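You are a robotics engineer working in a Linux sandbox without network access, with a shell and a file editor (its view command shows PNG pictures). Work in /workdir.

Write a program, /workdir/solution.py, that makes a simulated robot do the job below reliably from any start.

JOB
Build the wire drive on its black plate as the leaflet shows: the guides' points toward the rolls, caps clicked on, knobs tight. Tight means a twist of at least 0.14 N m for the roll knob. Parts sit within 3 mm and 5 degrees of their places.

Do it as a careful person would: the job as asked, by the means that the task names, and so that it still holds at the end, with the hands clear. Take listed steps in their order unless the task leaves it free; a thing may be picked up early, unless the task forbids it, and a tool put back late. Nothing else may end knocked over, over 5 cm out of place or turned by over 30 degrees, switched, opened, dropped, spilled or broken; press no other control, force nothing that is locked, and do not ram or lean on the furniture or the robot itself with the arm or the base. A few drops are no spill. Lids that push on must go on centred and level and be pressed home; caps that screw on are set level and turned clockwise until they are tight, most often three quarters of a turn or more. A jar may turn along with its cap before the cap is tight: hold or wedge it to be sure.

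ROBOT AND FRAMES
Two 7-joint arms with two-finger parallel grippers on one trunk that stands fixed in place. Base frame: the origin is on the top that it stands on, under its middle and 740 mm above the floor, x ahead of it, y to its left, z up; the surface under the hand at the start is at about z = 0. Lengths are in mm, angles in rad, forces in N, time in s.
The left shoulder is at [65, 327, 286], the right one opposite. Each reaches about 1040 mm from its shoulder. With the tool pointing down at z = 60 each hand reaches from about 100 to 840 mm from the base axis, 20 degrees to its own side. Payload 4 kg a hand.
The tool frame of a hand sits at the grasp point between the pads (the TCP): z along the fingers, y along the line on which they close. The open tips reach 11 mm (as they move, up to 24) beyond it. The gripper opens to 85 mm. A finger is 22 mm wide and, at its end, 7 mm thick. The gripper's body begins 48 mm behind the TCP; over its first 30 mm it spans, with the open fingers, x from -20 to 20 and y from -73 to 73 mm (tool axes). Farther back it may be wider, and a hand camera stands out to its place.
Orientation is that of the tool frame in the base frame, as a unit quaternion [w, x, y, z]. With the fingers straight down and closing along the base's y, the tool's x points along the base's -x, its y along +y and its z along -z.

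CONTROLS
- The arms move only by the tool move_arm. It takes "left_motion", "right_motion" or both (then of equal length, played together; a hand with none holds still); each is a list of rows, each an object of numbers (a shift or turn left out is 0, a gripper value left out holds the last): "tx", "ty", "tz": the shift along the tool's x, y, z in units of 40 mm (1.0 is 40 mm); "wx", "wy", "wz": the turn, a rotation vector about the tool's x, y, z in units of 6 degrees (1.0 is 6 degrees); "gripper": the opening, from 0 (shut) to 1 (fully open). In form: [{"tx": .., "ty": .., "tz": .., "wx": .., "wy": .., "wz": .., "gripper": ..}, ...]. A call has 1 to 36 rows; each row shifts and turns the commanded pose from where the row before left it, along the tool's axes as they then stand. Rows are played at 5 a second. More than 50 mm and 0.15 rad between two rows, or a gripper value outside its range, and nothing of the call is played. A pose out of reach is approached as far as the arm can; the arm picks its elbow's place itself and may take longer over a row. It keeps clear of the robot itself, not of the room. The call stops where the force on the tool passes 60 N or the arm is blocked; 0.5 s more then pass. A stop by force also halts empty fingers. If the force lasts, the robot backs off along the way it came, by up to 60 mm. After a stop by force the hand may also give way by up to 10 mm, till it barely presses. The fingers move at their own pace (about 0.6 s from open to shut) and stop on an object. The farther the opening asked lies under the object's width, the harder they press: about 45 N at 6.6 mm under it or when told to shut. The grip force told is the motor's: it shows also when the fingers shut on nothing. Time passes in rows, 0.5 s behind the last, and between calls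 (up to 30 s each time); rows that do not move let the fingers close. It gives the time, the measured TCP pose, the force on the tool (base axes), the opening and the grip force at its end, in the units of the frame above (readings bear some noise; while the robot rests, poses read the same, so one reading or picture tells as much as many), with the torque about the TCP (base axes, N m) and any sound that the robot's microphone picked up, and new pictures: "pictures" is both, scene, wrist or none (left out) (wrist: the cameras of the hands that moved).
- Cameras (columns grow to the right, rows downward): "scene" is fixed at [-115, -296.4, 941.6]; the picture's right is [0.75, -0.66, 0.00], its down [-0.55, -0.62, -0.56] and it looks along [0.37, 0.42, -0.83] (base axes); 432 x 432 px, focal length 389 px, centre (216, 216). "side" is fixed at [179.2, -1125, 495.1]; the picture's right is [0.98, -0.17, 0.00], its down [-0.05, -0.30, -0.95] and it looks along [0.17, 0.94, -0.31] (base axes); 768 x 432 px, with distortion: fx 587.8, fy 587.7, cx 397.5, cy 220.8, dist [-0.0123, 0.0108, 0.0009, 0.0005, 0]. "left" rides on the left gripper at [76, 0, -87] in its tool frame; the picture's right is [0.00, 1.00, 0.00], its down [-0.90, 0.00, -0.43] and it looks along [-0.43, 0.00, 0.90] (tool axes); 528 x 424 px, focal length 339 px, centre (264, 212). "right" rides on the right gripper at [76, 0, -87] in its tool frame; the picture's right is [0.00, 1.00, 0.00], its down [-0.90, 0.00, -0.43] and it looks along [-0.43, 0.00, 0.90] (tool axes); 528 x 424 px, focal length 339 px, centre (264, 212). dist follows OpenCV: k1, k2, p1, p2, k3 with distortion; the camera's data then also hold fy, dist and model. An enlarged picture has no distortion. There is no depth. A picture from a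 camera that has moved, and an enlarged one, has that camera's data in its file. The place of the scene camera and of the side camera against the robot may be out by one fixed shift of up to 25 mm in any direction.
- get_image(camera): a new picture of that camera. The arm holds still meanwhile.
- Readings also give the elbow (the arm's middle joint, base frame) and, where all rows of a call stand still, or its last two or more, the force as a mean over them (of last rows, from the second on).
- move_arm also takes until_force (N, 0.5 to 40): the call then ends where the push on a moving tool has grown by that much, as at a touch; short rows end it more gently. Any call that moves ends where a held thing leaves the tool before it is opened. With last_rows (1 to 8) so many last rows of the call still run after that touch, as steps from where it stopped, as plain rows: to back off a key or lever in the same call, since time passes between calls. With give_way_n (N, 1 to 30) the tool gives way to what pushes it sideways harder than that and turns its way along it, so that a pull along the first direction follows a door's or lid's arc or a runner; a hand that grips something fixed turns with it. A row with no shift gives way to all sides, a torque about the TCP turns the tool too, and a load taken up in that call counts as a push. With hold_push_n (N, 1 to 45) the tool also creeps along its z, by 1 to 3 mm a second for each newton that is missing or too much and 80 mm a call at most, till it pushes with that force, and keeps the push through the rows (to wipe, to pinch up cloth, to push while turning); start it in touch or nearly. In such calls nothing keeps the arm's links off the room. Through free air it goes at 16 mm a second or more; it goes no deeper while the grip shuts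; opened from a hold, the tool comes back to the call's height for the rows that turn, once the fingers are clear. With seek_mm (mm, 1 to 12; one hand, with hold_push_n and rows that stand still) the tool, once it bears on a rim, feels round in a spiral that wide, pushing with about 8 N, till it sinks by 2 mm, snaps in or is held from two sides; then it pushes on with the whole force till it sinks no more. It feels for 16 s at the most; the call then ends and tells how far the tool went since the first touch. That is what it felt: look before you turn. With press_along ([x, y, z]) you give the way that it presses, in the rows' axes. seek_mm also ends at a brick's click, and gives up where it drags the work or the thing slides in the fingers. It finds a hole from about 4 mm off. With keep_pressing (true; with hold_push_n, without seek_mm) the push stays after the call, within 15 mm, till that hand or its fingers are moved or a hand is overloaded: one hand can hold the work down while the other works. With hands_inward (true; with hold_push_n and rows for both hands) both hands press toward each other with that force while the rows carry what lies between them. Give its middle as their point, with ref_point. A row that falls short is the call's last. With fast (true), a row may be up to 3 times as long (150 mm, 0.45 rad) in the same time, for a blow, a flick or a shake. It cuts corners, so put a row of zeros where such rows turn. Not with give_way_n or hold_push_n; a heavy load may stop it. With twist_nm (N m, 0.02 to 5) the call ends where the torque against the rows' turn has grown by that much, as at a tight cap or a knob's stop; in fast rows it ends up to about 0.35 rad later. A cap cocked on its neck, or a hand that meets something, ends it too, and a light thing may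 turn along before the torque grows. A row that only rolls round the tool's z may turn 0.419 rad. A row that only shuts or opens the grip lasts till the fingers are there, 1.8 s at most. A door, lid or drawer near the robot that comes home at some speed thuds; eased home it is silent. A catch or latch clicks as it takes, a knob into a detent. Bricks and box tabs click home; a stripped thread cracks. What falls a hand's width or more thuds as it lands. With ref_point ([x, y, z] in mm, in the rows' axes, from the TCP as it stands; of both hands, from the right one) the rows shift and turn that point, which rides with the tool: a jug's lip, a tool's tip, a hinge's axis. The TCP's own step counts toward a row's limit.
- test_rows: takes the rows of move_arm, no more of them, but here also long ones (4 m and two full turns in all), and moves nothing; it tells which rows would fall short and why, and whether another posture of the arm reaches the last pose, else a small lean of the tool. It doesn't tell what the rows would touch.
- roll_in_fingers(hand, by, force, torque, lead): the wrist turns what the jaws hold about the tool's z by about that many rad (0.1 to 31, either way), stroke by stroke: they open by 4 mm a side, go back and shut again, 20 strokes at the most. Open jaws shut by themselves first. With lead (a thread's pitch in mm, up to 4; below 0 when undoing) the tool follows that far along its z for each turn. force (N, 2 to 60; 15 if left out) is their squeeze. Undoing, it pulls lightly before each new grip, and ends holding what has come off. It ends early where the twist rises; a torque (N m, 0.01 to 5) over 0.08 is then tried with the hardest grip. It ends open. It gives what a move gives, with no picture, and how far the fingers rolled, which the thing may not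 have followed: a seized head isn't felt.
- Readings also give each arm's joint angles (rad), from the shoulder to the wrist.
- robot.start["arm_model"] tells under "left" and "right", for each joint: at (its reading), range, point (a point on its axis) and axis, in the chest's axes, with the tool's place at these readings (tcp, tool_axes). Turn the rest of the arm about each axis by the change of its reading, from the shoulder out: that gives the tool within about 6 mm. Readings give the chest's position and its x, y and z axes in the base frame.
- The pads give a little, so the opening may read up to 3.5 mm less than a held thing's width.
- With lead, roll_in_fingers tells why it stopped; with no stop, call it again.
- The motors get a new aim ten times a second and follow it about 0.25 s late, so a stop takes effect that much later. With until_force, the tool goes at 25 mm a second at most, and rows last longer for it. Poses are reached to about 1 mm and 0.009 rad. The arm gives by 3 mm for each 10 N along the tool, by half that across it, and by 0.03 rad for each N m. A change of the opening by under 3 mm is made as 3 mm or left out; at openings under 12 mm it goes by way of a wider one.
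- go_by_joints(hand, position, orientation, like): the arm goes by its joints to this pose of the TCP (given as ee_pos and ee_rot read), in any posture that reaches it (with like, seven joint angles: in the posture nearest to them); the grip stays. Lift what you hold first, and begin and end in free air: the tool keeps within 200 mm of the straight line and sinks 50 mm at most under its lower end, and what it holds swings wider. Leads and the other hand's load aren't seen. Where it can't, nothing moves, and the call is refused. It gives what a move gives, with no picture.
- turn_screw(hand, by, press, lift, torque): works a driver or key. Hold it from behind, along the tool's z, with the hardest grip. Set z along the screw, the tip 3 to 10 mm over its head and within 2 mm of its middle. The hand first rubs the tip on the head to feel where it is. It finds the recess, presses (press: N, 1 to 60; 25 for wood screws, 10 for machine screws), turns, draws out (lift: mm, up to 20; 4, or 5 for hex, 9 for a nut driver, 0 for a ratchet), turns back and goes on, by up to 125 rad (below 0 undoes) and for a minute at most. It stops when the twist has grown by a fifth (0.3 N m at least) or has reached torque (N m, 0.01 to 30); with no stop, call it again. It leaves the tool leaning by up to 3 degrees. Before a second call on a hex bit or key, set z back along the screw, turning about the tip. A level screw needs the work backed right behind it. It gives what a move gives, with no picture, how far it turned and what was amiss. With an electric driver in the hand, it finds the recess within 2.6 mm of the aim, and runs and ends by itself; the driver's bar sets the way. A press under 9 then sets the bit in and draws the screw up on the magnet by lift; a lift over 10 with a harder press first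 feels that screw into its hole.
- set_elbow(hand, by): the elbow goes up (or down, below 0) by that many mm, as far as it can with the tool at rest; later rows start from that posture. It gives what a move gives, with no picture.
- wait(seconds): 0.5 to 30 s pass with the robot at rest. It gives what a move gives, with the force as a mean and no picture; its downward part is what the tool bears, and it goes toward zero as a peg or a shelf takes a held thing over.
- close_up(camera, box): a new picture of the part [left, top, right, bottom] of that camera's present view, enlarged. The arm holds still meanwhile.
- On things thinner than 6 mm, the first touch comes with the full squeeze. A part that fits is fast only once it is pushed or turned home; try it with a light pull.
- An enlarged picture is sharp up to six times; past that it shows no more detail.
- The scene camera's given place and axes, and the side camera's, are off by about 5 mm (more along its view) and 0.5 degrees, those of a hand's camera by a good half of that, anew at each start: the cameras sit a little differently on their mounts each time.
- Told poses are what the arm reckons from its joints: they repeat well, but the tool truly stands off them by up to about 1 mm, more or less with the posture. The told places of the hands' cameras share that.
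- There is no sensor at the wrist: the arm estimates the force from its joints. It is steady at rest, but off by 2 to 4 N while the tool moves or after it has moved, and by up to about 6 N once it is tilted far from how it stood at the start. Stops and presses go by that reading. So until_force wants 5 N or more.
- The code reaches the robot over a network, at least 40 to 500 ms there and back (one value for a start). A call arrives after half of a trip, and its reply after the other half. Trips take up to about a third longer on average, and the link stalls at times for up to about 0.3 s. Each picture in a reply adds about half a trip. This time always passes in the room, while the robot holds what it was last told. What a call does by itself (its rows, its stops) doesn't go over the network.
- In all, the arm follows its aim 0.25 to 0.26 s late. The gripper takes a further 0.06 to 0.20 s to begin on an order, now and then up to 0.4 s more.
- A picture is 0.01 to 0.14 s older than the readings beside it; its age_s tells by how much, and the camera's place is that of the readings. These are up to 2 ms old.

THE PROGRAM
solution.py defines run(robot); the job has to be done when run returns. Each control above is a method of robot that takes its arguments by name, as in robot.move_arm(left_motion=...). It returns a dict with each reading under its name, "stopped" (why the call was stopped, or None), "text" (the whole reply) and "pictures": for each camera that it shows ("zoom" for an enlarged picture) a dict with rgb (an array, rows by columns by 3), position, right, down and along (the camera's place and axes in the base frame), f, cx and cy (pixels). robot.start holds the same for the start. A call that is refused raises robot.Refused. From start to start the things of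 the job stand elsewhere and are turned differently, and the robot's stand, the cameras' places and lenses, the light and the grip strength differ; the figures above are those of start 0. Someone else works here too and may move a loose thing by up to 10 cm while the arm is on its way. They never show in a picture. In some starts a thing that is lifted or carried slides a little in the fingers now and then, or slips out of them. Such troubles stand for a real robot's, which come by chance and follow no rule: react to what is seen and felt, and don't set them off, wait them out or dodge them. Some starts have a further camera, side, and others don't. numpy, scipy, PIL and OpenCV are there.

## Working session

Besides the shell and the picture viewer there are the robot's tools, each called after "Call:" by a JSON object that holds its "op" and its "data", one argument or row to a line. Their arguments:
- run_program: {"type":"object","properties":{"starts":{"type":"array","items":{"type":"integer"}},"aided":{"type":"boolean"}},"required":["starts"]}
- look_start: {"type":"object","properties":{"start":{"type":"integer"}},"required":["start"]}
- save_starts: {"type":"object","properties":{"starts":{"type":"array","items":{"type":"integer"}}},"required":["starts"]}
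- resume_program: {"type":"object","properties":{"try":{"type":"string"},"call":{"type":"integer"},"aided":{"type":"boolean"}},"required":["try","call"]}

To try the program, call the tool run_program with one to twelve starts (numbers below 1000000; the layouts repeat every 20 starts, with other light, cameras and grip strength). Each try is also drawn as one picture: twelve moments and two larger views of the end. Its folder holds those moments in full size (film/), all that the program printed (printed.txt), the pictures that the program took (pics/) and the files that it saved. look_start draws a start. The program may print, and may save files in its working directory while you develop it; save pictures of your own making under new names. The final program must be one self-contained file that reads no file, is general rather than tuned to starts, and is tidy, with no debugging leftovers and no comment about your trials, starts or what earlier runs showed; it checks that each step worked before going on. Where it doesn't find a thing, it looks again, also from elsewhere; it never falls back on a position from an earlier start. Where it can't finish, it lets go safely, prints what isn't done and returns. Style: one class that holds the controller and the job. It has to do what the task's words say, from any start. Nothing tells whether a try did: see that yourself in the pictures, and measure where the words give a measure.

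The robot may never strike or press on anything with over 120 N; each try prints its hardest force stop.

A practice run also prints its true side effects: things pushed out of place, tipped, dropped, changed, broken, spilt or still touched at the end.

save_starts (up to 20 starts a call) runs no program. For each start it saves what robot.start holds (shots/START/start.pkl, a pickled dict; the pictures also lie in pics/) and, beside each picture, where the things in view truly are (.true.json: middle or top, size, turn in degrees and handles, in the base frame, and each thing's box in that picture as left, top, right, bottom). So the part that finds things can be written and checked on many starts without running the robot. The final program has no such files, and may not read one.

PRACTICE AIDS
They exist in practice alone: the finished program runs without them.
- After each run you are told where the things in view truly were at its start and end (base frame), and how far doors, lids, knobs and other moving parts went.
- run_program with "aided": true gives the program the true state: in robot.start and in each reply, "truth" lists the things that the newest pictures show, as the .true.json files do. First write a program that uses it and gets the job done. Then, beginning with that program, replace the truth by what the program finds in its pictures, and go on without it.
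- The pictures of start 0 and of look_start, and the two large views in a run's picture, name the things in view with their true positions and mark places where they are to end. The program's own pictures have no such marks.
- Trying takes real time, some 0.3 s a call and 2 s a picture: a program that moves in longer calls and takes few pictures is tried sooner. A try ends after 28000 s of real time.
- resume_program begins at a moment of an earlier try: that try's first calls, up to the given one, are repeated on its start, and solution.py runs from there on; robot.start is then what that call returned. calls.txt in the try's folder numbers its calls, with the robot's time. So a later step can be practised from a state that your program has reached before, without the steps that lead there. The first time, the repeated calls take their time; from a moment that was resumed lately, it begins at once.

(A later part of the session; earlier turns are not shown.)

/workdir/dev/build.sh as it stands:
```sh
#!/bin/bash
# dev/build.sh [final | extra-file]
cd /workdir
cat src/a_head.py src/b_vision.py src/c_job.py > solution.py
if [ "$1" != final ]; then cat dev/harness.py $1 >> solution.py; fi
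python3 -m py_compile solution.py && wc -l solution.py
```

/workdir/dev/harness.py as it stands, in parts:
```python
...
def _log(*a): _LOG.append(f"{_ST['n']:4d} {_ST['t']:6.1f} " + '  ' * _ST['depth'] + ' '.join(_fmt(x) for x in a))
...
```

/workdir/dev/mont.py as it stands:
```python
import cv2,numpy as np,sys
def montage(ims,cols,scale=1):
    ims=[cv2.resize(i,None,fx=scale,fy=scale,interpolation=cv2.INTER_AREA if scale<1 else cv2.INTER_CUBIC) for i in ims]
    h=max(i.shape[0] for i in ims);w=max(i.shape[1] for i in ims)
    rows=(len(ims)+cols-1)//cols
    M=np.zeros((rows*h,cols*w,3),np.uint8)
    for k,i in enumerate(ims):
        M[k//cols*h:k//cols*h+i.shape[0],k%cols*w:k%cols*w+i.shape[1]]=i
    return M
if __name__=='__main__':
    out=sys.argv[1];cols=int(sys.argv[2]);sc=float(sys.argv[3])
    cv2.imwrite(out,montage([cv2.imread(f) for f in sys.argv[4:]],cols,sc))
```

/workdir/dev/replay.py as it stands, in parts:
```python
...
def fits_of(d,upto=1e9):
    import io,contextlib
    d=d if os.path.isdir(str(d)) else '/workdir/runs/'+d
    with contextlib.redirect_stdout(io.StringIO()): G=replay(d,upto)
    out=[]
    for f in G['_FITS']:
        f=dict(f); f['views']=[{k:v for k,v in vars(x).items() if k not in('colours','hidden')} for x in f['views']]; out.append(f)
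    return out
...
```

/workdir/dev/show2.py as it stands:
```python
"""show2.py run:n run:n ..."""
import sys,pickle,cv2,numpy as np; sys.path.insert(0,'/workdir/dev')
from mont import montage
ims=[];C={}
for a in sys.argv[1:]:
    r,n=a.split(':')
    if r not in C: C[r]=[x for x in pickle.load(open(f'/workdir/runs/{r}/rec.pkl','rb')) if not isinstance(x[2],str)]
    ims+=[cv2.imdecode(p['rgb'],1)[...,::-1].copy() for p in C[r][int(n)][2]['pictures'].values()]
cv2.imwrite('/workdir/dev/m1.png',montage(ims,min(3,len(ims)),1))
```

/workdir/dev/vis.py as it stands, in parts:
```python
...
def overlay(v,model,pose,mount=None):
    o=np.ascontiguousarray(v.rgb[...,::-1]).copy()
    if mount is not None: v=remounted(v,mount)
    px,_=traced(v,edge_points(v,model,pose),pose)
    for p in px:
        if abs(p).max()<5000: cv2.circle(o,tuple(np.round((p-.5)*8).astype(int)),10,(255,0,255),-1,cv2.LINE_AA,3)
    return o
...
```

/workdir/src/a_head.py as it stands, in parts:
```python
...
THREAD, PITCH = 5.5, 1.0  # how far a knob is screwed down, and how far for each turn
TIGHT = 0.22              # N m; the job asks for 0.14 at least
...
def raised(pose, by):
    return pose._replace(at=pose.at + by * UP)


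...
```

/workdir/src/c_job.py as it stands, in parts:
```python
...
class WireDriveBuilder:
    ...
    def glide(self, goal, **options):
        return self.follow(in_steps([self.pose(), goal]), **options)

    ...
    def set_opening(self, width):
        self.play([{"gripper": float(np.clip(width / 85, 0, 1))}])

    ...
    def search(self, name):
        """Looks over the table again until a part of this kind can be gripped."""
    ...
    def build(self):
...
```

Call:
{"op": "run_program", "data": {
  "starts": [0,1,4,5,6,7],
  "aided": true
}}

```text
start 0: the program ran to its end; ended at 567 s after 268 calls; force stops 0; side effects: none; picture: runs/021_start0/film.png
truly, at the start (base frame, mm): drive gear middle [203.0, 44.0, 12.0], turned 70.0 degrees; roll gear middle [382.0, 409.0, 12.0], turned -43.0 degrees; grooved feed roll middle [422.0, -119.0, 7.0], turned 32.0 degrees; roll gear middle [280.0, 545.0, 12.0], turned 132.0 degrees; grooved feed roll middle [114.0, -76.0, 7.0], turned -138.0 degrees; roll gear middle [153.0, 138.0, 12.0], turned 49.0 degrees; plain feed roll middle [552.0, -204.0, 7.0], turned 137.0 degrees; roll gear middle [456.0, 219.0, 12.0], turned 84.0 degrees; plain feed roll middle [139.0, -216.0, 7.0], turned 78.0 degrees; inlet wire guide middle [276.0, 319.0, 21.0], turned 89.0 degrees; middle wire guide middle [555.0, 386.0, 21.0], turned 71.0 degrees; outlet wire guide middle [229.0, 142.0, 21.0], turned -172.0 degrees; roll knob middle [290.0, -129.0, 14.0], turned -48.0 degrees; roll knob middle [410.0, -314.0, 14.0], turned 60.0 degrees; axle cap middle [353.0, -86.0, 8.0], turned -173.0 degrees; axle cap middle [189.0, -41.0, 8.0], turned -24.0 degrees
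truly, at the end (base frame, mm): drive gear middle [203.0, 44.0, 12.0], turned 70.0 degrees; roll gear middle [382.0, 409.0, 12.0], turned -43.0 degrees; grooved feed roll middle [422.0, -119.0, 7.0], turned 32.0 degrees; roll gear middle [280.0, 545.0, 12.0], turned 132.0 degrees; grooved feed roll middle [114.0, -76.0, 7.0], turned -138.0 degrees; roll gear middle [153.0, 138.0, 12.0], turned 49.0 degrees; plain feed roll middle [552.0, -204.0, 7.0], turned 137.0 degrees; roll gear middle [456.0, 219.0, 12.0], turned 84.0 degrees; plain feed roll middle [139.0, -216.0, 7.0], turned 78.0 degrees; inlet wire guide middle [394.0, 163.0, 71.0], turned -90.0 degrees; middle wire guide middle [394.0, 90.0, 71.0], turned 91.0 degrees; outlet wire guide middle [394.0, 17.0, 71.0], turned 90.0 degrees; roll knob middle [290.0, -129.0, 14.0], turned -48.0 degrees; roll knob middle [410.0, -314.0, 14.0], turned 60.0 degrees; axle cap middle [353.0, -86.0, 8.0], turned -173.0 degrees; axle cap middle [189.0, -41.0, 8.0], turned -24.0 degrees
inlet guide True
middle guide True
Starting over with the outlet guide: the fingers missed the outlet guide.
outlet guide True
calls 268 t 566.8 cpu 40 troubles [' the fingers missed the outlet guide']

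start 1: the program ran to its end; ended at 593 s after 298 calls; force stops 0; side effects: none; picture: runs/021_start1/film.png
truly, at the start (base frame, mm): drive gear middle [375.0, 172.0, 12.0], turned -26.0 degrees; roll gear middle [156.0, 290.0, 12.0], turned 38.0 degrees; grooved feed roll middle [198.0, -281.0, 7.0], turned -40.0 degrees; roll gear middle [577.0, 263.0, 12.0], turned -74.0 degrees; grooved feed roll middle [460.0, -233.0, 7.0], turned -88.0 degrees; roll gear middle [468.0, 144.0, 12.0], turned -50.0 degrees; plain feed roll middle [510.0, -411.0, 7.0], turned -88.0 degrees; roll gear middle [165.0, -40.0, 12.0], turned -22.0 degrees; plain feed roll middle [394.0, -241.0, 7.0], turned -178.0 degrees; inlet wire guide middle [220.0, 402.0, 21.0], turned 166.0 degrees; middle wire guide middle [376.0, 397.0, 21.0], turned 77.0 degrees; outlet wire guide middle [267.0, 315.0, 21.0], turned 142.0 degrees; roll knob middle [264.0, 112.0, 14.0], turned 26.0 degrees; roll knob middle [461.0, 71.0, 14.0], turned 100.0 degrees; axle cap middle [303.0, -244.0, 8.0], turned -55.0 degrees; axle cap middle [301.0, -189.0, 8.0], turned -151.0 degrees
truly, at the end (base frame, mm): drive gear middle [375.0, 172.0, 12.0], turned -26.0 degrees; roll gear middle [156.0, 290.0, 12.0], turned 38.0 degrees; grooved feed roll middle [198.0, -281.0, 7.0], turned -40.0 degrees; roll gear middle [577.0, 263.0, 12.0], turned -74.0 degrees; grooved feed roll middle [460.0, -233.0, 7.0], turned -88.0 degrees; roll gear middle [468.0, 144.0, 12.0], turned -50.0 degrees; plain feed roll middle [510.0, -411.0, 7.0], turned -88.0 degrees; roll gear middle [165.0, -40.0, 12.0], turned -22.0 degrees; plain feed roll middle [394.0, -241.0, 7.0], turned -178.0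 degrees; inlet wire guide middle [394.0, 63.0, 71.0], turned -90.0 degrees; middle wire guide middle [394.0, -10.0, 71.0], turned -90.0 degrees; outlet wire guide middle [394.0, -83.0, 71.0], turned 90.0 degrees; roll knob middle [264.0, 112.0, 14.0], turned 26.0 degrees; roll knob middle [461.0, 71.0, 14.0], turned 100.0 degrees; axle cap middle [303.0, -244.0, 8.0], turned -55.0 degrees; axle cap middle [301.0, -189.0, 8.0], turned -151.0 degrees
inlet guide True
Starting over with the middle guide: the middle guide slipped out of the fingers.
middle guide True
outlet guide True
calls 298 t 592.9 cpu 45 troubles [' the middle guide slipped out of the fingers', ' the middle guide slipped out of the fingers']

start 4: the program ran to its end; ended at 497 s after 243 calls; force stops 0; side effects: none; picture: runs/021_start4/film.png
truly, at the start (base frame, mm): drive gear middle [310.0, 277.0, 12.0], turned -169.0 degrees; roll gear middle [257.0, -164.0, 12.0], turned 165.0 degrees; grooved feed roll middle [207.0, -246.0, 7.0], turned -31.0 degrees; roll gear middle [266.0, 109.0, 12.0], turned -73.0 degrees; grooved feed roll middle [409.0, -163.0, 7.0], turned -16.0 degrees; roll gear middle [249.0, 42.0, 12.0], turned 160.0 degrees; plain feed roll middle [514.0, -339.0, 7.0], turned -150.0 degrees; roll gear middle [154.0, 302.0, 12.0], turned 78.0 degrees; plain feed roll middle [392.0, -308.0, 7.0], turned -176.0 degrees; inlet wire guide middle [327.0, 142.0, 21.0], turned 60.0 degrees; middle wire guide middle [392.0, 130.0, 21.0], turned 32.0 degrees; outlet wire guide middle [466.0, 33.0, 21.0], turned 96.0 degrees; roll knob middle [276.0, -241.0, 14.0], turned -45.0 degrees; roll knob middle [494.0, -66.0, 14.0], turned -138.0 degrees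; axle cap middle [258.0, -344.0, 8.0], turned -97.0 degrees; axle cap middle [449.0, -249.0, 8.0], turned -158.0 degrees
truly, at the end (base frame, mm): drive gear middle [383.0, 294.0, 12.0], turned -170.0 degrees; roll gear middle [257.0, -164.0, 12.0], turned 165.0 degrees; grooved feed roll middle [207.0, -246.0, 7.0], turned -31.0 degrees; roll gear middle [266.0, 109.0, 12.0], turned -73.0 degrees; grooved feed roll middle [409.0, -163.0, 7.0], turned -16.0 degrees; roll gear middle [249.0, 42.0, 12.0], turned 160.0 degrees; plain feed roll middle [514.0, -339.0, 7.0], turned -150.0 degrees; roll gear middle [154.0, 302.0, 12.0], turned 78.0 degrees; plain feed roll middle [392.0, -308.0, 7.0], turned -176.0 degrees; inlet wire guide middle [394.0, 63.0, 71.0], turned -90.0 degrees; middle wire guide middle [394.0, -10.0, 71.0], turned 90.0 degrees; outlet wire guide middle [394.0, -83.0, 71.0], turned 90.0 degrees; roll knob middle [276.0, -241.0, 14.0], turned -45.0 degrees; roll knob middle [494.0, -66.0, 14.0], turned -138.0 degrees; axle cap middle [258.0, -344.0, 8.0], turned -97.0 degrees; axle cap middle [449.0, -249.0, 8.0], turned -158.0 degrees
inlet guide True
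middle guide True
outlet guide True
calls 243 t 496.5 cpu 39 troubles []

start 5: the program ran to its end; ended at 519 s after 285 calls; force stops 0; side effects: none; picture: runs/021_start5/film.png
truly, at the start (base frame, mm): drive gear middle [110.0, 174.0, 12.0], turned -155.0 degrees; roll gear middle [357.0, 376.0, 12.0], turned 36.0 degrees; grooved feed roll middle [192.0, -128.0, 7.0], turned 19.0 degrees; roll gear middle [360.0, 293.0, 12.0], turned 94.0 degrees; grooved feed roll middle [455.0, -99.0, 7.0], turned -49.0 degrees; roll gear middle [123.0, -38.0, 12.0], turned -91.0 degrees; plain feed roll middle [186.0, 85.0, 7.0], turned -43.0 degrees; roll gear middle [227.0, 401.0, 12.0], turned -161.0 degrees; plain feed roll middle [460.0, -311.0, 7.0], turned 34.0 degrees; inlet wire guide middle [187.0, 18.0, 21.0], turned 167.0 degrees; middle wire guide middle [572.0, 350.0, 21.0], turned 132.0 degrees; outlet wire guide middle [428.0, 250.0, 21.0], turned 82.0 degrees; roll knob middle [254.0, -272.0, 14.0], turned 94.0 degrees; roll knob middle [432.0, 95.0, 14.0], turned -106.0 degrees; axle cap middle [290.0, -175.0, 8.0], turned -57.0 degrees; axle cap middle [434.0, -193.0, 8.0], turned 18.0 degrees
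truly, at the end (base frame, mm): drive gear middle [110.0, 174.0, 12.0], turned -155.0 degrees; roll gear middle [357.0, 376.0, 12.0], turned 36.0 degrees; grooved feed roll middle [192.0, -128.0, 7.0], turned 19.0 degrees; roll gear middle [360.0, 293.0, 12.0], turned 94.0 degrees; grooved feed roll middle [455.0, -99.0, 7.0], turned -49.0 degrees; roll gear middle [123.0, -38.0, 12.0], turned -91.0 degrees; plain feed roll middle [186.0, 85.0, 7.0], turned -43.0 degrees; roll gear middle [227.0, 401.0, 12.0], turned -161.0 degrees; plain feed roll middle [460.0, -311.0, 7.0], turned 34.0 degrees; inlet wire guide middle [344.0, 63.0, 71.0], turned -90.0 degrees; middle wire guide middle [344.0, -10.0, 71.0], turned 90.0 degrees; outlet wire guide middle [344.0, -83.0, 71.0], turned 90.0 degrees; roll knob middle [254.0, -272.0, 14.0], turned 94.0 degrees; roll knob middle [432.0, 95.0, 14.0], turned -106.0 degrees; axle cap middle [290.0, -175.0, 8.0], turned -57.0 degrees; axle cap middle [434.0, -193.0, 8.0], turned 18.0 degrees
inlet guide True
middle guide True
outlet guide True
calls 285 t 518.8 cpu 36 troubles []

start 6: the program ran to its end; ended at 614 s after 338 calls; force stops 0; side effects: none; picture: runs/021_start6/film.png
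truly, at the start (base frame, mm): drive gear middle [287.0, 296.0, 12.0], turned 134.0 degrees; roll gear middle [142.0, 373.0, 12.0], turned 104.0 degrees; grooved feed roll middle [294.0, -361.0, 7.0], turned -108.0 degrees; roll gear middle [110.0, 58.0, 12.0], turned 19.0 degrees; grooved feed roll middle [182.0, -135.0, 7.0], turned -106.0 degrees; roll gear middle [259.0, 402.0, 12.0], turned 52.0 degrees; plain feed roll middle [136.0, -39.0, 7.0], turned 94.0 degrees; roll gear middle [410.0, 197.0, 12.0], turned -98.0 degrees; plain feed roll middle [223.0, 34.0, 7.0], turned 82.0 degrees; inlet wire guide middle [487.0, 337.0, 21.0], turned 79.0 degrees; middle wire guide middle [319.0, 187.0, 21.0], turned -52.0 degrees; outlet wire guide middle [516.0, 425.0, 21.0], turned -48.0 degrees; roll knob middle [436.0, 137.0, 14.0], turned 50.0 degrees; roll knob middle [363.0, -160.0, 14.0], turned 110.0 degrees; axle cap middle [224.0, -254.0, 8.0], turned -100.0 degrees; axle cap middle [374.0, -239.0, 8.0], turned -97.0 degrees
truly, at the end (base frame, mm): 
inlet guide True
Starting over with the middle guide: the fingers missed the middle guide.
Starting over with the middle guide: the middle guide isn't where it was seen.
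middle guide True
outlet guide True
calls 337 t 613.8 cpu 70 troubles [' the fingers missed the middle guide', " the middle guide isn't where it was seen"]

start 7: the program ran to its end; ended at 382 s after 214 calls; force stops 0; side effects: none; picture: runs/021_start7/film.png
truly, at the start (base frame, mm): drive gear middle [303.0, 230.0, 12.0], turned -67.0 degrees; roll gear middle [218.0, 206.0, 12.0], turned -78.0 degrees; grooved feed roll middle [373.0, -114.0, 7.0], turned 24.0 degrees; roll gear middle [424.0, 345.0, 12.0], turned 19.0 degrees; grooved feed roll middle [283.0, -93.0, 7.0], turned 156.0 degrees; roll gear middle [190.0, 422.0, 12.0], turned 141.0 degrees; plain feed roll middle [114.0, 38.0, 7.0], turned 1.0 degrees; roll gear middle [248.0, 334.0, 12.0], turned 133.0 degrees; plain feed roll middle [385.0, -283.0, 7.0], turned 98.0 degrees; inlet wire guide middle [141.0, 155.0, 21.0], turned -71.0 degrees; middle wire guide middle [183.0, 348.0, 21.0], turned -90.0 degrees; outlet wire guide middle [408.0, 72.0, 21.0], turned 74.0 degrees; roll knob middle [169.0, -135.0, 14.0], turned 50.0 degrees; roll knob middle [88.0, -56.0, 14.0], turned -128.0 degrees; axle cap middle [284.0, -158.0, 8.0], turned -168.0 degrees; axle cap middle [346.0, -402.0, 8.0], turned 55.0 degrees
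truly, at the end (base frame, mm): drive gear middle [303.0, 230.0, 12.0], turned -67.0 degrees; roll gear middle [218.0, 206.0, 12.0], turned -78.0 degrees; grooved feed roll middle [373.0, -114.0, 7.0], turned 24.0 degrees; roll gear middle [424.0, 345.0, 12.0], turned 19.0 degrees; grooved feed roll middle [283.0, -93.0, 7.0], turned 156.0 degrees; roll gear middle [190.0, 422.0, 12.0], turned 141.0 degrees; plain feed roll middle [114.0, 38.0, 7.0], turned 1.0 degrees; roll gear middle [248.0, 334.0, 12.0], turned 133.0 degrees; plain feed roll middle [385.0, -283.0, 7.0], turned 98.0 degrees; inlet wire guide middle [294.0, 113.0, 71.0], turned -91.0 degrees; middle wire guide middle [294.0, 40.0, 71.0], turned -90.0 degrees; outlet wire guide middle [294.0, -33.0, 71.0], turned 90.0 degrees; roll knob middle [169.0, -135.0, 14.0], turned 50.0 degrees; roll knob middle [88.0, -56.0, 14.0], turned -128.0 degrees; axle cap middle [284.0, -158.0, 8.0], turned -168.0 degrees; axle cap middle [346.0, -402.0, 8.0], turned 55.0 degrees
inlet guide True
middle guide True
outlet guide True
calls 213 t 381.7 cpu 17 troubles []
```

```bash
cd /workdir; for s in 0 6 1; do echo "== $s"; n=$(grep -n "!!" runs/021_start$s/log.txt | head -1 | cut -d: -f1); sed -n "$((n-30)),$((n+1))p" runs/021_start$s/log.txt | cut -c1-170 | grep -v -E "TRAVEL|get_image|close_up" | awk '!/fit_edges/ || $NF>0.55' | tail -16; done; tail -4 runs/021_start6/log.txt | cut -c1-200; tail -3 runs/021_start6/calls.txt | cut -c1-250
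```

```text
== 0
 216  453.6     INSPECT <outlet guide [219.3 140. ]>
 218  453.6       fit_edges outlet guide [219.64 140.37  -0.   180.55   0.     0.  ] d [ 0.25 -0.18 -0.    0.55  0.    0.  ] share 0.99
 218  453.6       fit_edges outlet guide [219.46 140.37  -0.04 180.21   0.     0.  ] d [ 0.07 -0.17 -0.04  0.21  0.    0.  ] share 0.89
 218  453.6       fit_edges outlet guide [221.52 137.02  -0.    -0.08   0.     0.  ] d [ 0.34 -0.53 -0.   -0.08  0.    0.  ] share 0.56
 218  453.6       fit_edges outlet guide [222.05 135.37   0.01  -1.26   0.     0.  ] d [ 0.27  0.22  0.01 -1.26  0.    0.  ] share 0.64
 218  453.6       = True
 219  462.6     > move r 1  [219.5 138.8 120.8] F [1.0 2.4 0.7] w 27.7 j 1.5 0.6 0.4 1.6 -0.3 0.9 -1.8 
 220  466.9       > move r 11  [193.8 140.1 96.6] F [1.5 1.0 -1.7] w 27.7 j 1.8 0.8 0.1 1.7 0.9 1.0 -2.4 
 220  466.9     FORGET <outlet guide [219.6 140.4] T90/90>
 221  468.4     > move r 4  [193.6 140.3 55.6] F [2.0 0.6 0.0] w 27.7 j 1.8 0.9 0.0 1.8 1.0 1.0 -2.6 
 222  470.7     > move r 3 {'until_force': 12} [193.9 139.3 26.7] F [3.0 -0.5 -0.1] w 27.7 j 1.7 1.0 -0.0 1.8 1.1 1.0 -2.6 
 223  472.1     > move r 1  [193.9 139.4 26.8] F [3.0 -0.5 -0.1] w 0.0 j 1.7 1.0 -0.0 1.8 1.1 1.0 -2.6 
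 224  473.2     > move r 1  [193.9 139.4 26.8] F [3.0 -0.6 -0.1] w 28.1 j 1.7 1.0 -0.0 1.8 1.1 1.0 -2.6 
 225  474.8     > move r 4  [193.9 140.7 96.9] F [1.6 0.5 -1.7] w 28.1 j 1.7 0.8 -0.0 1.7 1.0 1.1 -2.5 
 225  474.8     !! the fingers missed the outlet guide
 225  474.8   RECOVER
== 6
 166  289.4       > move l 5  [420.4 165.9 120.7] F [-1.8 -0.2 1.3] w 23.9 j 0.9 0.5 0.7 2.0 -0.4 0.8 -1.8 
 166  289.4     INSPECT <middle guide [420.4 165.4]>
 168  289.4       fit_edges middle guide [424.38 160.39  -0.01  21.6    0.     0.  ] d [ 0.38  0.38 -0.01 -2.4   0.    0.  ] share 0.60
 168  289.4       fit_edges middle guide [419.94 165.06   0.01 187.28   0.     0.  ] d [0.14 0.25 0.01 1.28 0.   0.  ] share 0.63
 168  289.4       fit_edges middle guide [420.26 166.89   0.07 191.77   0.     0.  ] d [-0.14  0.29  0.07 -0.23  0.    0.  ] share 0.61
 168  289.4       fit_edges middle guide [425.21 165.39  -0.04 289.29   0.     0.  ] d [ 0.02 -0.02 -0.04  1.29  0.    0.  ] share 0.72
 168  289.4       = True
 169  298.3       > set_ l 0 {'by': 200} [420.4 165.6 120.9] F [-2.5 1.2 0.9] w 23.9 j 0.8 0.5 0.6 2.0 -0.4 0.8 -1.9 {'left hand out of reach, approached as far as the ar
 170  305.6       > move l 33  [416.3 187.8 99.6] F [0.3 2.6 -0.5] w 23.9 j -0.9 1.0 -1.1 2.3 0.2 0.0 1.2 
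 170  305.6     FORGET <middle guide [425.2 165.4] T-117/0>
 171  307.0     > move l 4  [417.8 189.4 58.6] F [0.7 1.6 0.4] w 23.9 j -0.9 1.1 -0.9 2.4 0.3 -0.1 1.3 
 172  309.0     > move l 3 {'until_force': 12} [416.9 188.0 34.3] F [-1.4 1.4 1.1] w 23.9 j -0.8 1.1 -0.9 2.3 0.3 -0.1 1.3 {'stopped': 'stopped in row 2 (left hand): the 
 173  310.3     > move l 1  [416.8 188.0 34.5] F [-1.0 0.7 1.5] w 21.1 j -0.8 1.1 -0.9 2.3 0.3 -0.1 1.3 
 174  311.7     > move l 4  [416.9 188.9 98.9] F [-3.0 1.8 -1.0] w 21.1 j -0.9 1.0 -1.0 2.3 0.2 0.0 1.2 
 174  311.7     !! the fingers missed the middle guide
 174  311.7   RECOVER
== 1
 227  453.1     INSPECT <middle guide [380. 420.]>
 229  453.1       fit_edges middle guide [380.63 420.56   0.09  30.45   0.     0.  ] d [ 0.03 -0.04  0.09  0.45  0.    0.  ] share 1.00
 229  453.1       = True
 230  455.5       > move l 3  [381.0 420.9 120.3] F [0.8 0.3 -0.2] w 21.6 j 0.1 0.4 0.5 2.2 -0.3 0.7 -1.5 
 230  455.5     FORGET <middle guide [380.6 420.6]>
 231  456.9     > move l 3  [380.4 420.1 81.2] F [-0.4 1.1 -0.1] w 21.6 j 0.1 0.5 0.5 2.2 -0.4 0.5 -1.4 
 232  459.2     > move l 3 {'until_force': 12} [380.6 420.5 51.3] F [0.7 -0.5 1.3] w 21.6 j 0.0 0.5 0.4 2.2 -0.5 0.5 -1.3 
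 233  460.4     > move l 1  [380.7 420.5 51.4] F [0.8 -0.6 1.5] w 14.0 j 0.0 0.5 0.4 2.2 -0.5 0.5 -1.3 
 234  461.9     > move l 4  [380.2 420.7 120.8] F [0.7 -0.4 -1.1] w 14.0 j 0.2 0.4 0.6 2.2 -0.3 0.7 -1.5 
 234  461.9     = H(middle guide,[ 0.28  0.   51.4 ],l-0.2,t-270.0,w14.0)
 234  461.9   FIT middle guide
 234  461.9     LINE_UP middle guide
 235  464.1         > move l 22  [433.5 320.5 164.8] F [1.3 -0.5 0.1] w 0.0 j 0.3 0.3 0.4 2.0 -0.2 0.9 -1.4 {'stopped': 'stopped in row 7 (left hand): the held thing left
 236  465.5       > move l 1  [433.6 320.7 164.7] F [1.1 -0.3 -0.4] w 22.1 j 0.3 0.3 0.4 2.0 -0.2 0.9 -1.4 
 236  465.5       !! the middle guide slipped out of the fingers
 236  465.5     !! the middle guide slipped out of the fingers
 335  601.5       fit_edges outlet guide [343.9  -34.7   49.99  89.57   0.     0.  ] d [-0.    0.07 -0.01 -0.26  0.    0.  ] share 0.97
 335  601.5       = True
 336  603.8 > move l 7  [343.2 -34.0 344.8] F [-0.4 1.6 -1.5] w 23.9 j 1.1 0.4 0.3 1.3 -0.1 1.5 -2.4 
 337  613.8 > go_b l 0  [249.8 540.3 345.6] F [0.7 -0.1 0.6] w 23.9 j -0.8 -0.1 -0.0 1.8 -0.0 1.4 0.8 
335 601.7 s close_up
336 603.8 s move_arm
337 613.8 s go_by_joints
```

View /workdir/runs/021_start6/film.png

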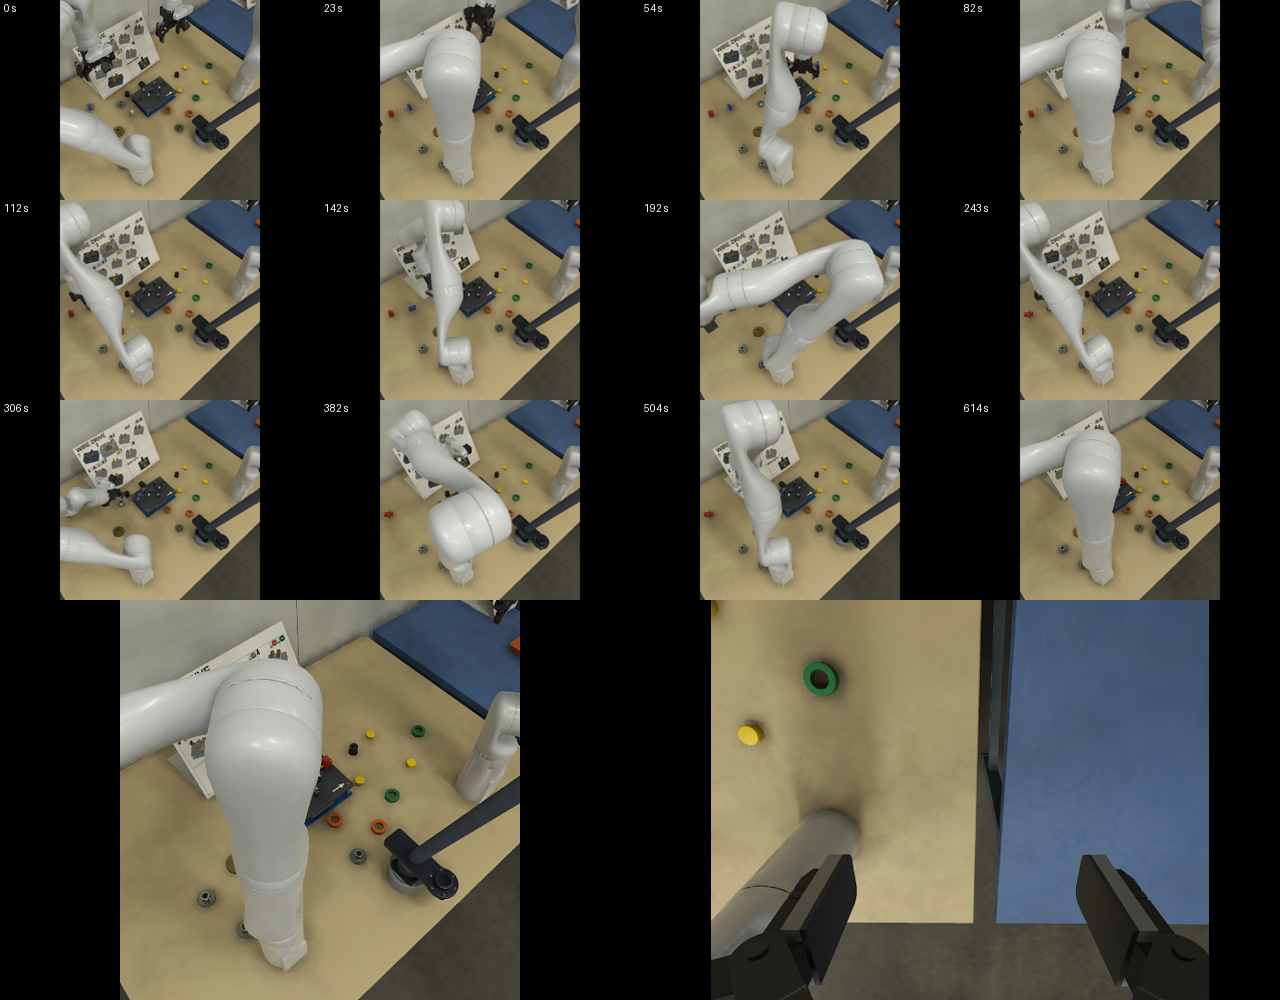

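```bash
cd /workdir; grep -A12 "fingers missed" runs/021_start0/log.txt | grep PICK | cut -c1-150;  sed -n '/fingers missed/,$p' runs/021_start6/log.txt | grep -E "PICK|close_up|!!|= H|INSTALL|fit_edges" | awk '!/fit_edges/ || $NF>0.55' | cut -c1-150 | head -24; grep SABOT runs/021_start6/log.txt; python3 dev/show2.py 021_start6:167 021_start6:168
```

```text
 228  478.3   PICK outlet guide G(28.2,<outlet guide [262.3 106.2]>,right,P(262.3,106.2,50.9,y-180.0,l0.0),16,26)
 174  311.7     !! the fingers missed the middle guide
 178  319.2   PICK middle guide G(27.5,<middle guide [420.9 165. ]>,left,P(420.9,165.0,51.0,y105.0,l0.0),12,22)
 181  321.6       > close_up
 181  321.6       fit_edges middle guide [416.51 165.01   0.01   6.17   0.     0.  ] d [-0.38  0.14  0.01  0.17  0.    0.  ] share 0.62
 181  321.6       fit_edges middle guide [420.82 166.19   0.04 197.18   0.     0.  ] d [ 0.32 -0.48  0.04 -0.82  0.    0.  ] share 0.66
 181  321.6       fit_edges middle guide [420.82 166.24   0.05 197.18   0.     0.  ] d [ 0.32 -0.43  0.05 -0.82  0.    0.  ] share 0.65
 181  321.6       fit_edges middle guide [419.42 173.35   0.01 276.08   0.     0.  ] d [0.12 0.08 0.01 0.08 0.   0.  ] share 0.66
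 181  321.6       fit_edges middle guide [418.45 169.92   0.04  93.31   0.     0.  ] d [-0.25  0.26  0.04  3.31  0.    0.  ] share 0.60
 181  321.6       fit_edges middle guide [415.53 173.98  -0.01 287.29   0.     0.  ] d [-0.16  0.11 -0.01 -0.71  0.    0.  ] share 0.59
 181  321.6       fit_edges middle guide [419.42 173.34   0.02  96.09   0.     0.  ] d [0.12 0.07 0.02 0.09 0.   0.  ] share 0.64
 181  321.6       fit_edges middle guide [418.45 169.93   0.04 273.33   0.     0.  ] d [-0.25  0.26  0.04  3.33  0.    0.  ] share 0.63
 186  338.4     = H(middle guide,[-42.49   0.    14.11],l102.0,t270.0,w14.3)
 189  341.0       > close_up
 189  341.0       fit_edges middle guide [  42.3     0.02  -14.11  270.      0.   -101.96] d [-0.19  0.02 -0.    0.    0.   -0.01] share 0.64
 189  341.0       fit_edges middle guide [  47.62    0.45  -13.26  270.      0.   -102.04] d [-0.   -0.15 -0.24  0.    0.   -0.08] share 0.69
 189  341.0       fit_edges middle guide [  37.99    0.52   -2.86  270.      0.   -124.97] d [-0.04 -0.08  0.47  0.    0.   -2.02] share 0.90
 189  341.0       = H(middle guide,[-37.99   0.52   2.86],l125.0,t270.0,w14.3)
 195  349.7   PICK middle guide G(29.4,<middle guide [340. 200.]>,left,P(340.0,200.0,51.0,y60.0,l0.0),12,22)
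 198  353.1       > close_up
 198  353.1     !! the middle guide isn't where it was seen
 240  428.9   PICK middle guide G(28.3,<middle guide [337.9 179.3]>,left,P(337.9,179.3,51.0,y225.0,l0.0),12,22)
 245  434.8       > close_up
 245  434.8       fit_edges middle guide [338.6  180.11   0.01 236.13   0.     0.  ] d [0.67 0.18 0.01 2.13 0.   0.  ] share 0.84
 245  434.8       fit_edges middle guide [338.6  180.11   0.01 236.12   0.     0.  ] d [0.67 0.18 0.01 2.12 0.   0.  ] share 0.84
  63  114.1 SABOTAGE inlet guide B -36 [480. 340.   0.]
  78  137.2 SABOTAGE middle guide drop -35.31 [320. 200.   0.]
  92  168.9 SABOTAGE outlet guide A -36 [520. 420.   0.]
```

View /workdir/dev/m1.png

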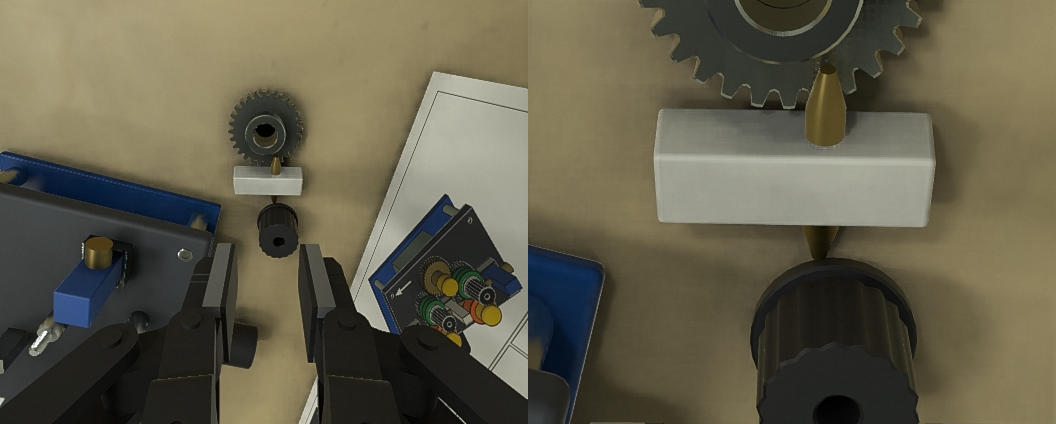

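```bash
cd /workdir; cat > dev/slips.py <<'E'
import re,glob,numpy as np
for fn in sorted(glob.glob('/workdir/runs/0*/log.txt')):
    L=open(fn).read().split('\n'); plate=None; last=None
    for i,l in enumerate(L):
        m=re.search(r'= \[\[ *([-\d.]+) +([-\d.]+) +50\.',l)
        if m: plate=np.array([float(m[1]),float(m[2])])
        m=re.search(r'> move (\w) (\d+) .*?\[([-\d.]+) ([-\d.]+) ([-\d.]+)\] F',l)
        if m:
            p=np.array([float(m[k]) for k in(3,4,5)])
            if "until_force': 12" in l: last=(p,float(l.split()[1]))
            if 'held thing left' in l or 'the hel' in l:
                name=[x for x in L[:i] if 'PICK' in x][-1].split('PICK ')[1].split(' G(')[0]
                print(fn.split('/')[3],name,'moved',(p-last[0]).round(),'dt',round(float(l.split()[1])-last[1],1),'from plate edge',(abs(p[:2]-plate)-[71,101]).max().round())
E
python3 dev/slips.py
```

```text
013_start1 roll gear right P(468.4,145.0,36.2,y-165.0,l0.0) 21.80 <roll gear [468.4 145. ]> moved [-1. -0. 72.] dt 2.5 from plate edge 53.0
015_start11 roll gear moved [ 1. -1. 69.] dt 2.0 from plate edge 344.0
015_start14 plain roll moved [-0.  1. 70.] dt 2.9 from plate edge 158.0
016_start9 plain roll moved [182.  72.  78.] dt 224.3 from plate edge -32.0
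017_start9 plain roll moved [213.  32.  79.] dt 63.0 from plate edge -33.0
018_start18 drive gear moved [-1.  0. 70.] dt 2.6 from plate edge 122.0
018_start18 middle guide moved [ -29. -127.  113.] dt 5.5 from plate edge 26.0
018_start20 roll gear moved [ 0.  0. 69.] dt 2.2 from plate edge 217.0
018_start23 roll gear moved [ 0.  1. 71.] dt 2.0 from plate edge 102.0
018_start29 roll gear moved [ 0. -0. 70.] dt 2.6 from plate edge 164.0
018_start29 grooved roll moved [-1.  0. 71.] dt 3.2 from plate edge 189.0
018_start34 inlet guide moved [ -14. -259.   98.] dt 8.2 from plate edge 73.0
018_start35 roll gear moved [ 1. -0. 71.] dt 2.3 from plate edge 331.0
018_start35 plain roll moved [-0. -0. 70.] dt 3.0 from plate edge 103.0
018_start39 roll gear moved [-0. -0. 70.] dt 2.8 from plate edge 72.0
018_start39 grooved roll moved [ 1. -0. 70.] dt 3.4 from plate edge 50.0
019_start29 plain roll moved [ -1. 115.  82.] dt 4.7 from plate edge 158.0
019_start47 roll gear moved [ 0. -0. 70.] dt 2.4 from plate edge 65.0
019_start53 plain roll moved [-1. -0. 70.] dt 3.5 from plate edge 243.0
021_start1 middle guide moved [  53. -100.  114.] dt 4.9 from plate edge 229.0
```

```bash
cd /workdir; cat > dev/x_paths.py <<'E'
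def _paths(b):
    C = WireDriveBuilder; done = set(); rng = np.random.default_rng(int(b.robot.start['right_ee_pos'][0] * 10))
    push, click, roll, play = C.push_home, C.click_on, C.roll, C.play
    def push2(s, home, place):
        if place.name in ('drive gear', 'front left gear', 'left plain roll', 'inlet guide', "drive gear's cap", 'right knob') and place.name not in done:
            done.add(place.name); off = rng.normal(0, 1.5, 3) * [1, 1, 0]
            _log('SABOTAGE let go', place.name, off)
            s.glide(raised(home._replace(at=home.at + off), place.entry - place.z + 3)); s.set_opening(s.hold.width + 8)
        return push(s, home, place)
    def play2(s, rows, **o):
        if o.get('hold_push_n') == 18 and 'weak' not in done:
            done.add('weak'); o['hold_push_n'] = 3; _log('SABOTAGE weak')
        play(s, rows, **o)
        if s.unsettled and s.unsettled.name == 'right cap': s.sounds = ''
    def roll2(s, way):
        if 'early' not in done:
            done.add('early'); _log('SABOTAGE early')
            s.reading = s.robot.roll_in_fingers(hand=s.hand, by=10, torque=TIGHT, lead=PITCH); return 1.6
        return roll(s, way)
    C.push_home, C.play, C.roll = push2, play2, roll2
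    b.build()
_MAIN = '_paths(b)'
E
dev/build.sh dev/x_paths.py
```

```text
1490 solution.py
```

Call:
{"op": "run_program", "data": {
  "starts": [2,7],
  "aided": true
}}

```text
start 2: the program ran to its end; ended at 761 s after 463 calls; force stops 0; side effects: none; picture: runs/022_start2/film.png
truly, at the start (base frame, mm): drive gear middle [502.0, 17.0, 12.0], turned -125.0 degrees; roll gear middle [166.0, -52.0, 12.0], turned 129.0 degrees; grooved feed roll middle [284.0, -251.0, 7.0], turned -17.0 degrees; roll gear middle [360.0, 258.0, 12.0], turned 102.0 degrees; grooved feed roll middle [204.0, -322.0, 7.0], turned 21.0 degrees; roll gear middle [330.0, 162.0, 12.0], turned -95.0 degrees; plain feed roll middle [514.0, -134.0, 7.0], turned -179.0 degrees; roll gear middle [510.0, 110.0, 12.0], turned 133.0 degrees; plain feed roll middle [515.0, -389.0, 7.0], turned -53.0 degrees; inlet wire guide middle [562.0, 312.0, 21.0], turned -78.0 degrees; middle wire guide middle [430.0, 93.0, 21.0], turned -171.0 degrees; outlet wire guide middle [282.0, -13.0, 21.0], turned -154.0 degrees; roll knob middle [253.0, -74.0, 14.0], turned -142.0 degrees; roll knob middle [268.0, -318.0, 14.0], turned 89.0 degrees; axle cap middle [220.0, -174.0, 8.0], turned -23.0 degrees; axle cap middle [249.0, -388.0, 8.0], turned 108.0 degrees
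truly, at the end (base frame, mm): drive gear middle [342.0, -110.0, 62.0], turned -90.0 degrees; roll gear middle [374.0, -145.0, 62.0], turned 84.0 degrees; grooved feed roll middle [284.0, -251.0, 7.0], turned -17.0 degrees; roll gear middle [414.0, -75.0, 62.0], turned 107.0 degrees; grooved feed roll middle [204.0, -322.0, 7.0], turned 21.0 degrees; roll gear middle [373.0, -75.0, 62.0], turned -73.0 degrees; plain feed roll middle [414.0, -75.0, 67.0], turned -171.0 degrees; roll gear middle [414.0, -145.0, 62.0], turned 133.0 degrees; plain feed roll middle [362.0, 60.0, 7.0], turned 27.0 degrees; inlet wire guide middle [562.0, 312.0, 21.0], turned -78.0 degrees; middle wire guide middle [430.0, 93.0, 21.0], turned -171.0 degrees; outlet wire guide middle [282.0, -13.0, 21.0], turned -154.0 degrees; roll knob middle [253.0, -74.0, 14.0], turned -142.0 degrees; roll knob middle [268.0, -318.0, 14.0], turned 89.0 degrees; axle cap middle [220.0, -174.0, 8.0], turned -23.0 degrees; axle cap middle [249.0, -388.0, 8.0], turned 108.0 degrees
Starting over with the drive gear: the drive gear slipped out of the fingers.
Starting over with the front left gear: the roll gear slipped out of the fingers.
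Starting over with the left plain roll: the plain roll slipped out of the fingers.
Starting over with the left plain roll: the plain roll doesn't go in.
Starting over with the left plain roll: the plain roll doesn't go in.
Starting over with the left plain roll: the plain roll doesn't go in.
Starting over with the left plain roll: the plain roll slipped out of the fingers.
Starting over with the left plain roll: the plain roll doesn't go in.
Starting over with the left plain roll: the plain roll doesn't go in.
Starting over with the left plain roll: the plain roll doesn't go in.
Starting over with the left plain roll: the plain roll doesn't go in.
Starting over with the left plain roll: the plain roll doesn't go in.
Not fitted: left plain roll, right plain roll, left grooved roll, right grooved roll, inlet guide, middle guide, outlet guide, left cap, right cap, drive gear's cap, left knob, right knob
calls 463 t 761.2 cpu 20 troubles [' the drive gear slipped out of the fingers', ' the drive gear slipped out of the fingers', ' the roll gear slipped out of the fingers', ' the roll gear slipped out of the fingers', ' the plain roll slipped out of the fingers', ' the plain roll slipped out of the fingers', " the plain roll doesn't go in", " the plain roll doesn't go in"]

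start 7: the program ran to its end; ended at 749 s after 419 calls; force stops 0; side effects: none; picture: runs/022_start7/film.png
truly, at the start (base frame, mm): drive gear middle [303.0, 230.0, 12.0], turned -67.0 degrees; roll gear middle [218.0, 206.0, 12.0], turned -78.0 degrees; grooved feed roll middle [373.0, -114.0, 7.0], turned 24.0 degrees; roll gear middle [424.0, 345.0, 12.0], turned 19.0 degrees; grooved feed roll middle [283.0, -93.0, 7.0], turned 156.0 degrees; roll gear middle [190.0, 422.0, 12.0], turned 141.0 degrees; plain feed roll middle [114.0, 38.0, 7.0], turned 1.0 degrees; roll gear middle [248.0, 334.0, 12.0], turned 133.0 degrees; plain feed roll middle [385.0, -283.0, 7.0], turned 98.0 degrees; inlet wire guide middle [141.0, 155.0, 21.0], turned -71.0 degrees; middle wire guide middle [183.0, 348.0, 21.0], turned -90.0 degrees; outlet wire guide middle [408.0, 72.0, 21.0], turned 74.0 degrees; roll knob middle [169.0, -135.0, 14.0], turned 50.0 degrees; roll knob middle [88.0, -56.0, 14.0], turned -128.0 degrees; axle cap middle [284.0, -158.0, 8.0], turned -168.0 degrees; axle cap middle [346.0, -402.0, 8.0], turned 55.0 degrees
truly, at the end (base frame, mm): drive gear middle [242.0, 40.0, 62.0], turned 0.0 degrees; roll gear middle [273.0, 75.0, 62.0], turned -81.0 degrees; grooved feed roll middle [373.0, -114.0, 7.0], turned 24.0 degrees; roll gear middle [273.0, 5.0, 62.0], turned 63.0 degrees; grooved feed roll middle [283.0, -93.0, 7.0], turned 156.0 degrees; roll gear middle [314.0, 5.0, 62.0], turned 78.0 degrees; plain feed roll middle [310.0, 72.0, 80.0], turned -12.0 degrees; roll gear middle [314.0, 75.0, 62.0], turned 157.0 degrees; plain feed roll middle [314.0, 76.0, 67.0], turned 100.0 degrees; inlet wire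 guide middle [141.0, 155.0, 21.0], turned -71.0 degrees; middle wire guide middle [183.0, 348.0, 21.0], turned -90.0 degrees; outlet wire guide middle [408.0, 72.0, 21.0], turned 74.0 degrees; roll knob middle [169.0, -135.0, 14.0], turned 50.0 degrees; roll knob middle [88.0, -56.0, 14.0], turned -128.0 degrees; axle cap middle [284.0, -158.0, 8.0], turned -168.0 degrees; axle cap middle [346.0, -402.0, 8.0], turned 55.0 degrees
Starting over with the drive gear: the drive gear slipped out of the fingers.
Starting over with the front left gear: the roll gear slipped out of the fingers.
Starting over with the left plain roll: the plain roll slipped out of the fingers.
Starting over with the left plain roll: the plain roll doesn't go in.
No plain roll is to be seen within reach.
Not fitted: right plain roll, left grooved roll, right grooved roll, inlet guide, middle guide, outlet guide, left cap, right cap, drive gear's cap, left knob, right knob
calls 419 t 748.7 cpu 22 troubles [' the drive gear slipped out of the fingers', ' the drive gear slipped out of the fingers', ' the roll gear slipped out of the fingers', ' the roll gear slipped out of the fingers', ' the plain roll slipped out of the fingers', ' the plain roll slipped out of the fingers', " the plain roll doesn't go in"]
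```

```bash
cd /workdir; for s in 2 7; do echo "== $s"; grep -A14 "SABOTAGE let go" runs/022_start$s/log.txt | grep -E "SABOTAGE|RETAKE|fit_edges|close_up" | cut -c1-160;  grep -A8 "RETAKE" runs/022_start$s/log.txt | grep -E "RETAKE|fit_edges|close_up|= H"| cut -c1-160; done
```

```text
== 2
  63  103.9     SABOTAGE let go drive gear [-0.48 -0.09 -0.  ]
  69  111.3     RETAKE drive gear
  71  111.3       > close_up
  71  111.3       fit_edges drive gear [ 343.09 -110.44   52.84  -89.8     0.09    0.18] d [ 0.03 -0.16 -0.16 -0.02  0.09  0.18] share 0.93
 114  168.0     SABOTAGE let go front left gear [-0.08 -0.86 -0.  ]
 120  174.7     RETAKE front left gear
 122  174.7       > close_up
 122  174.7       fit_edges roll gear [374.44 -75.12  52.81 -89.77   0.01  -0.52] d [ 0.17  0.04 -0.19  0.    0.01 -0.52] share 0.92
 227  327.9     SABOTAGE let go left plain roll [2.19 0.71 0.  ]
 233  335.0     RETAKE left plain roll
 235  335.0       > close_up
 235  335.0       fit_edges plain roll [415.84 -73.56  64.52 -89.77   0.55  -0.9 ] d [ 0.02 -0.36  0.02  0.    0.55 -0.9 ] share 0.53
  69  111.3     RETAKE drive gear
  71  111.3       > close_up
  71  111.3       fit_edges drive gear [ 343.09 -110.44   52.84  -89.8     0.09    0.18] d [ 0.03 -0.16 -0.16 -0.02  0.09  0.18] share 0.93
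 120  174.7     RETAKE front left gear
 122  174.7       > close_up
 122  174.7       fit_edges roll gear [374.44 -75.12  52.81 -89.77   0.01  -0.52] d [ 0.17  0.04 -0.19  0.    0.01 -0.52] share 0.92
 233  335.0     RETAKE left plain roll
 235  335.0       > close_up
 235  335.0       fit_edges plain roll [415.84 -73.56  64.52 -89.77   0.55  -0.9 ] d [ 0.02 -0.36  0.02  0.    0.55 -0.9 ] share 0.53
== 7
  64  111.4     SABOTAGE let go drive gear [ 1.75 -1.29  0.  ]
  70  119.1     RETAKE drive gear
  72  119.1       > close_up
  72  119.1       fit_edges drive gear [242.56  40.37  52.81 -90.25   0.23   0.85] d [ 0.04  0.23 -0.19 -0.19  0.23  0.85] share 0.90
 115  177.5     SABOTAGE let go front left gear [ 1.23 -0.67 -0.  ]
 121  185.3     RETAKE front left gear
 123  185.3       > close_up
 123  185.3       fit_edges roll gear [275.5   75.27  54.2  -90.07   0.26  -0.94] d [ 0.38  0.17 -0.3   0.    0.26 -0.94] share 0.94
 247  394.8     SABOTAGE let go left plain roll [-0.27  1.45 -0.  ]
 253  402.6     RETAKE left plain roll
 255  402.6       > close_up
 255  402.6       fit_edges plain roll [314.2   76.83  64.51 -90.07  -0.66  -1.23] d [ 0.54 -0.03  0.01  0.   -0.66 -1.23] share 0.42
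  70  119.1     RETAKE drive gear
  72  119.1       > close_up
  72  119.1       fit_edges drive gear [242.56  40.37  52.81 -90.25   0.23   0.85] d [ 0.04  0.23 -0.19 -0.19  0.23  0.85] share 0.90
 121  185.3     RETAKE front left gear
 123  185.3       > close_up
 123  185.3       fit_edges roll gear [275.5   75.27  54.2  -90.07   0.26  -0.94] d [ 0.38  0.17 -0.3   0.    0.26 -0.94] share 0.94
 253  402.6     RETAKE left plain roll
 255  402.6       > close_up
 255  402.6       fit_edges plain roll [314.2   76.83  64.51 -90.07  -0.66  -1.23] d [ 0.54 -0.03  0.01  0.   -0.66 -1.23] share 0.42
```

```bash
cd /workdir; cat > dev/t1.py <<'E'
from vis import *
from replay import fits_of
ims=[];keep=[]
for r,ns in (('022_start2',(71,122,235)),('022_start7',(72,123,255))):
    for f in fits_of(r,ns[-1]+1):
        if f['n'] in ns:
            v=SimpleNamespace(**f['views'][0]); keep.append(f)
            ims.append(overlay(v,partial(part_edges,f['name']),f['state'][:6]))
pickle.dump(keep,open('/workdir/data/retakes.pkl','wb'))
cv2.imwrite('/workdir/dev/m1.png',montage(ims,3,1))
E
cd dev; python3 t1.py
```

```text
(no output)
```

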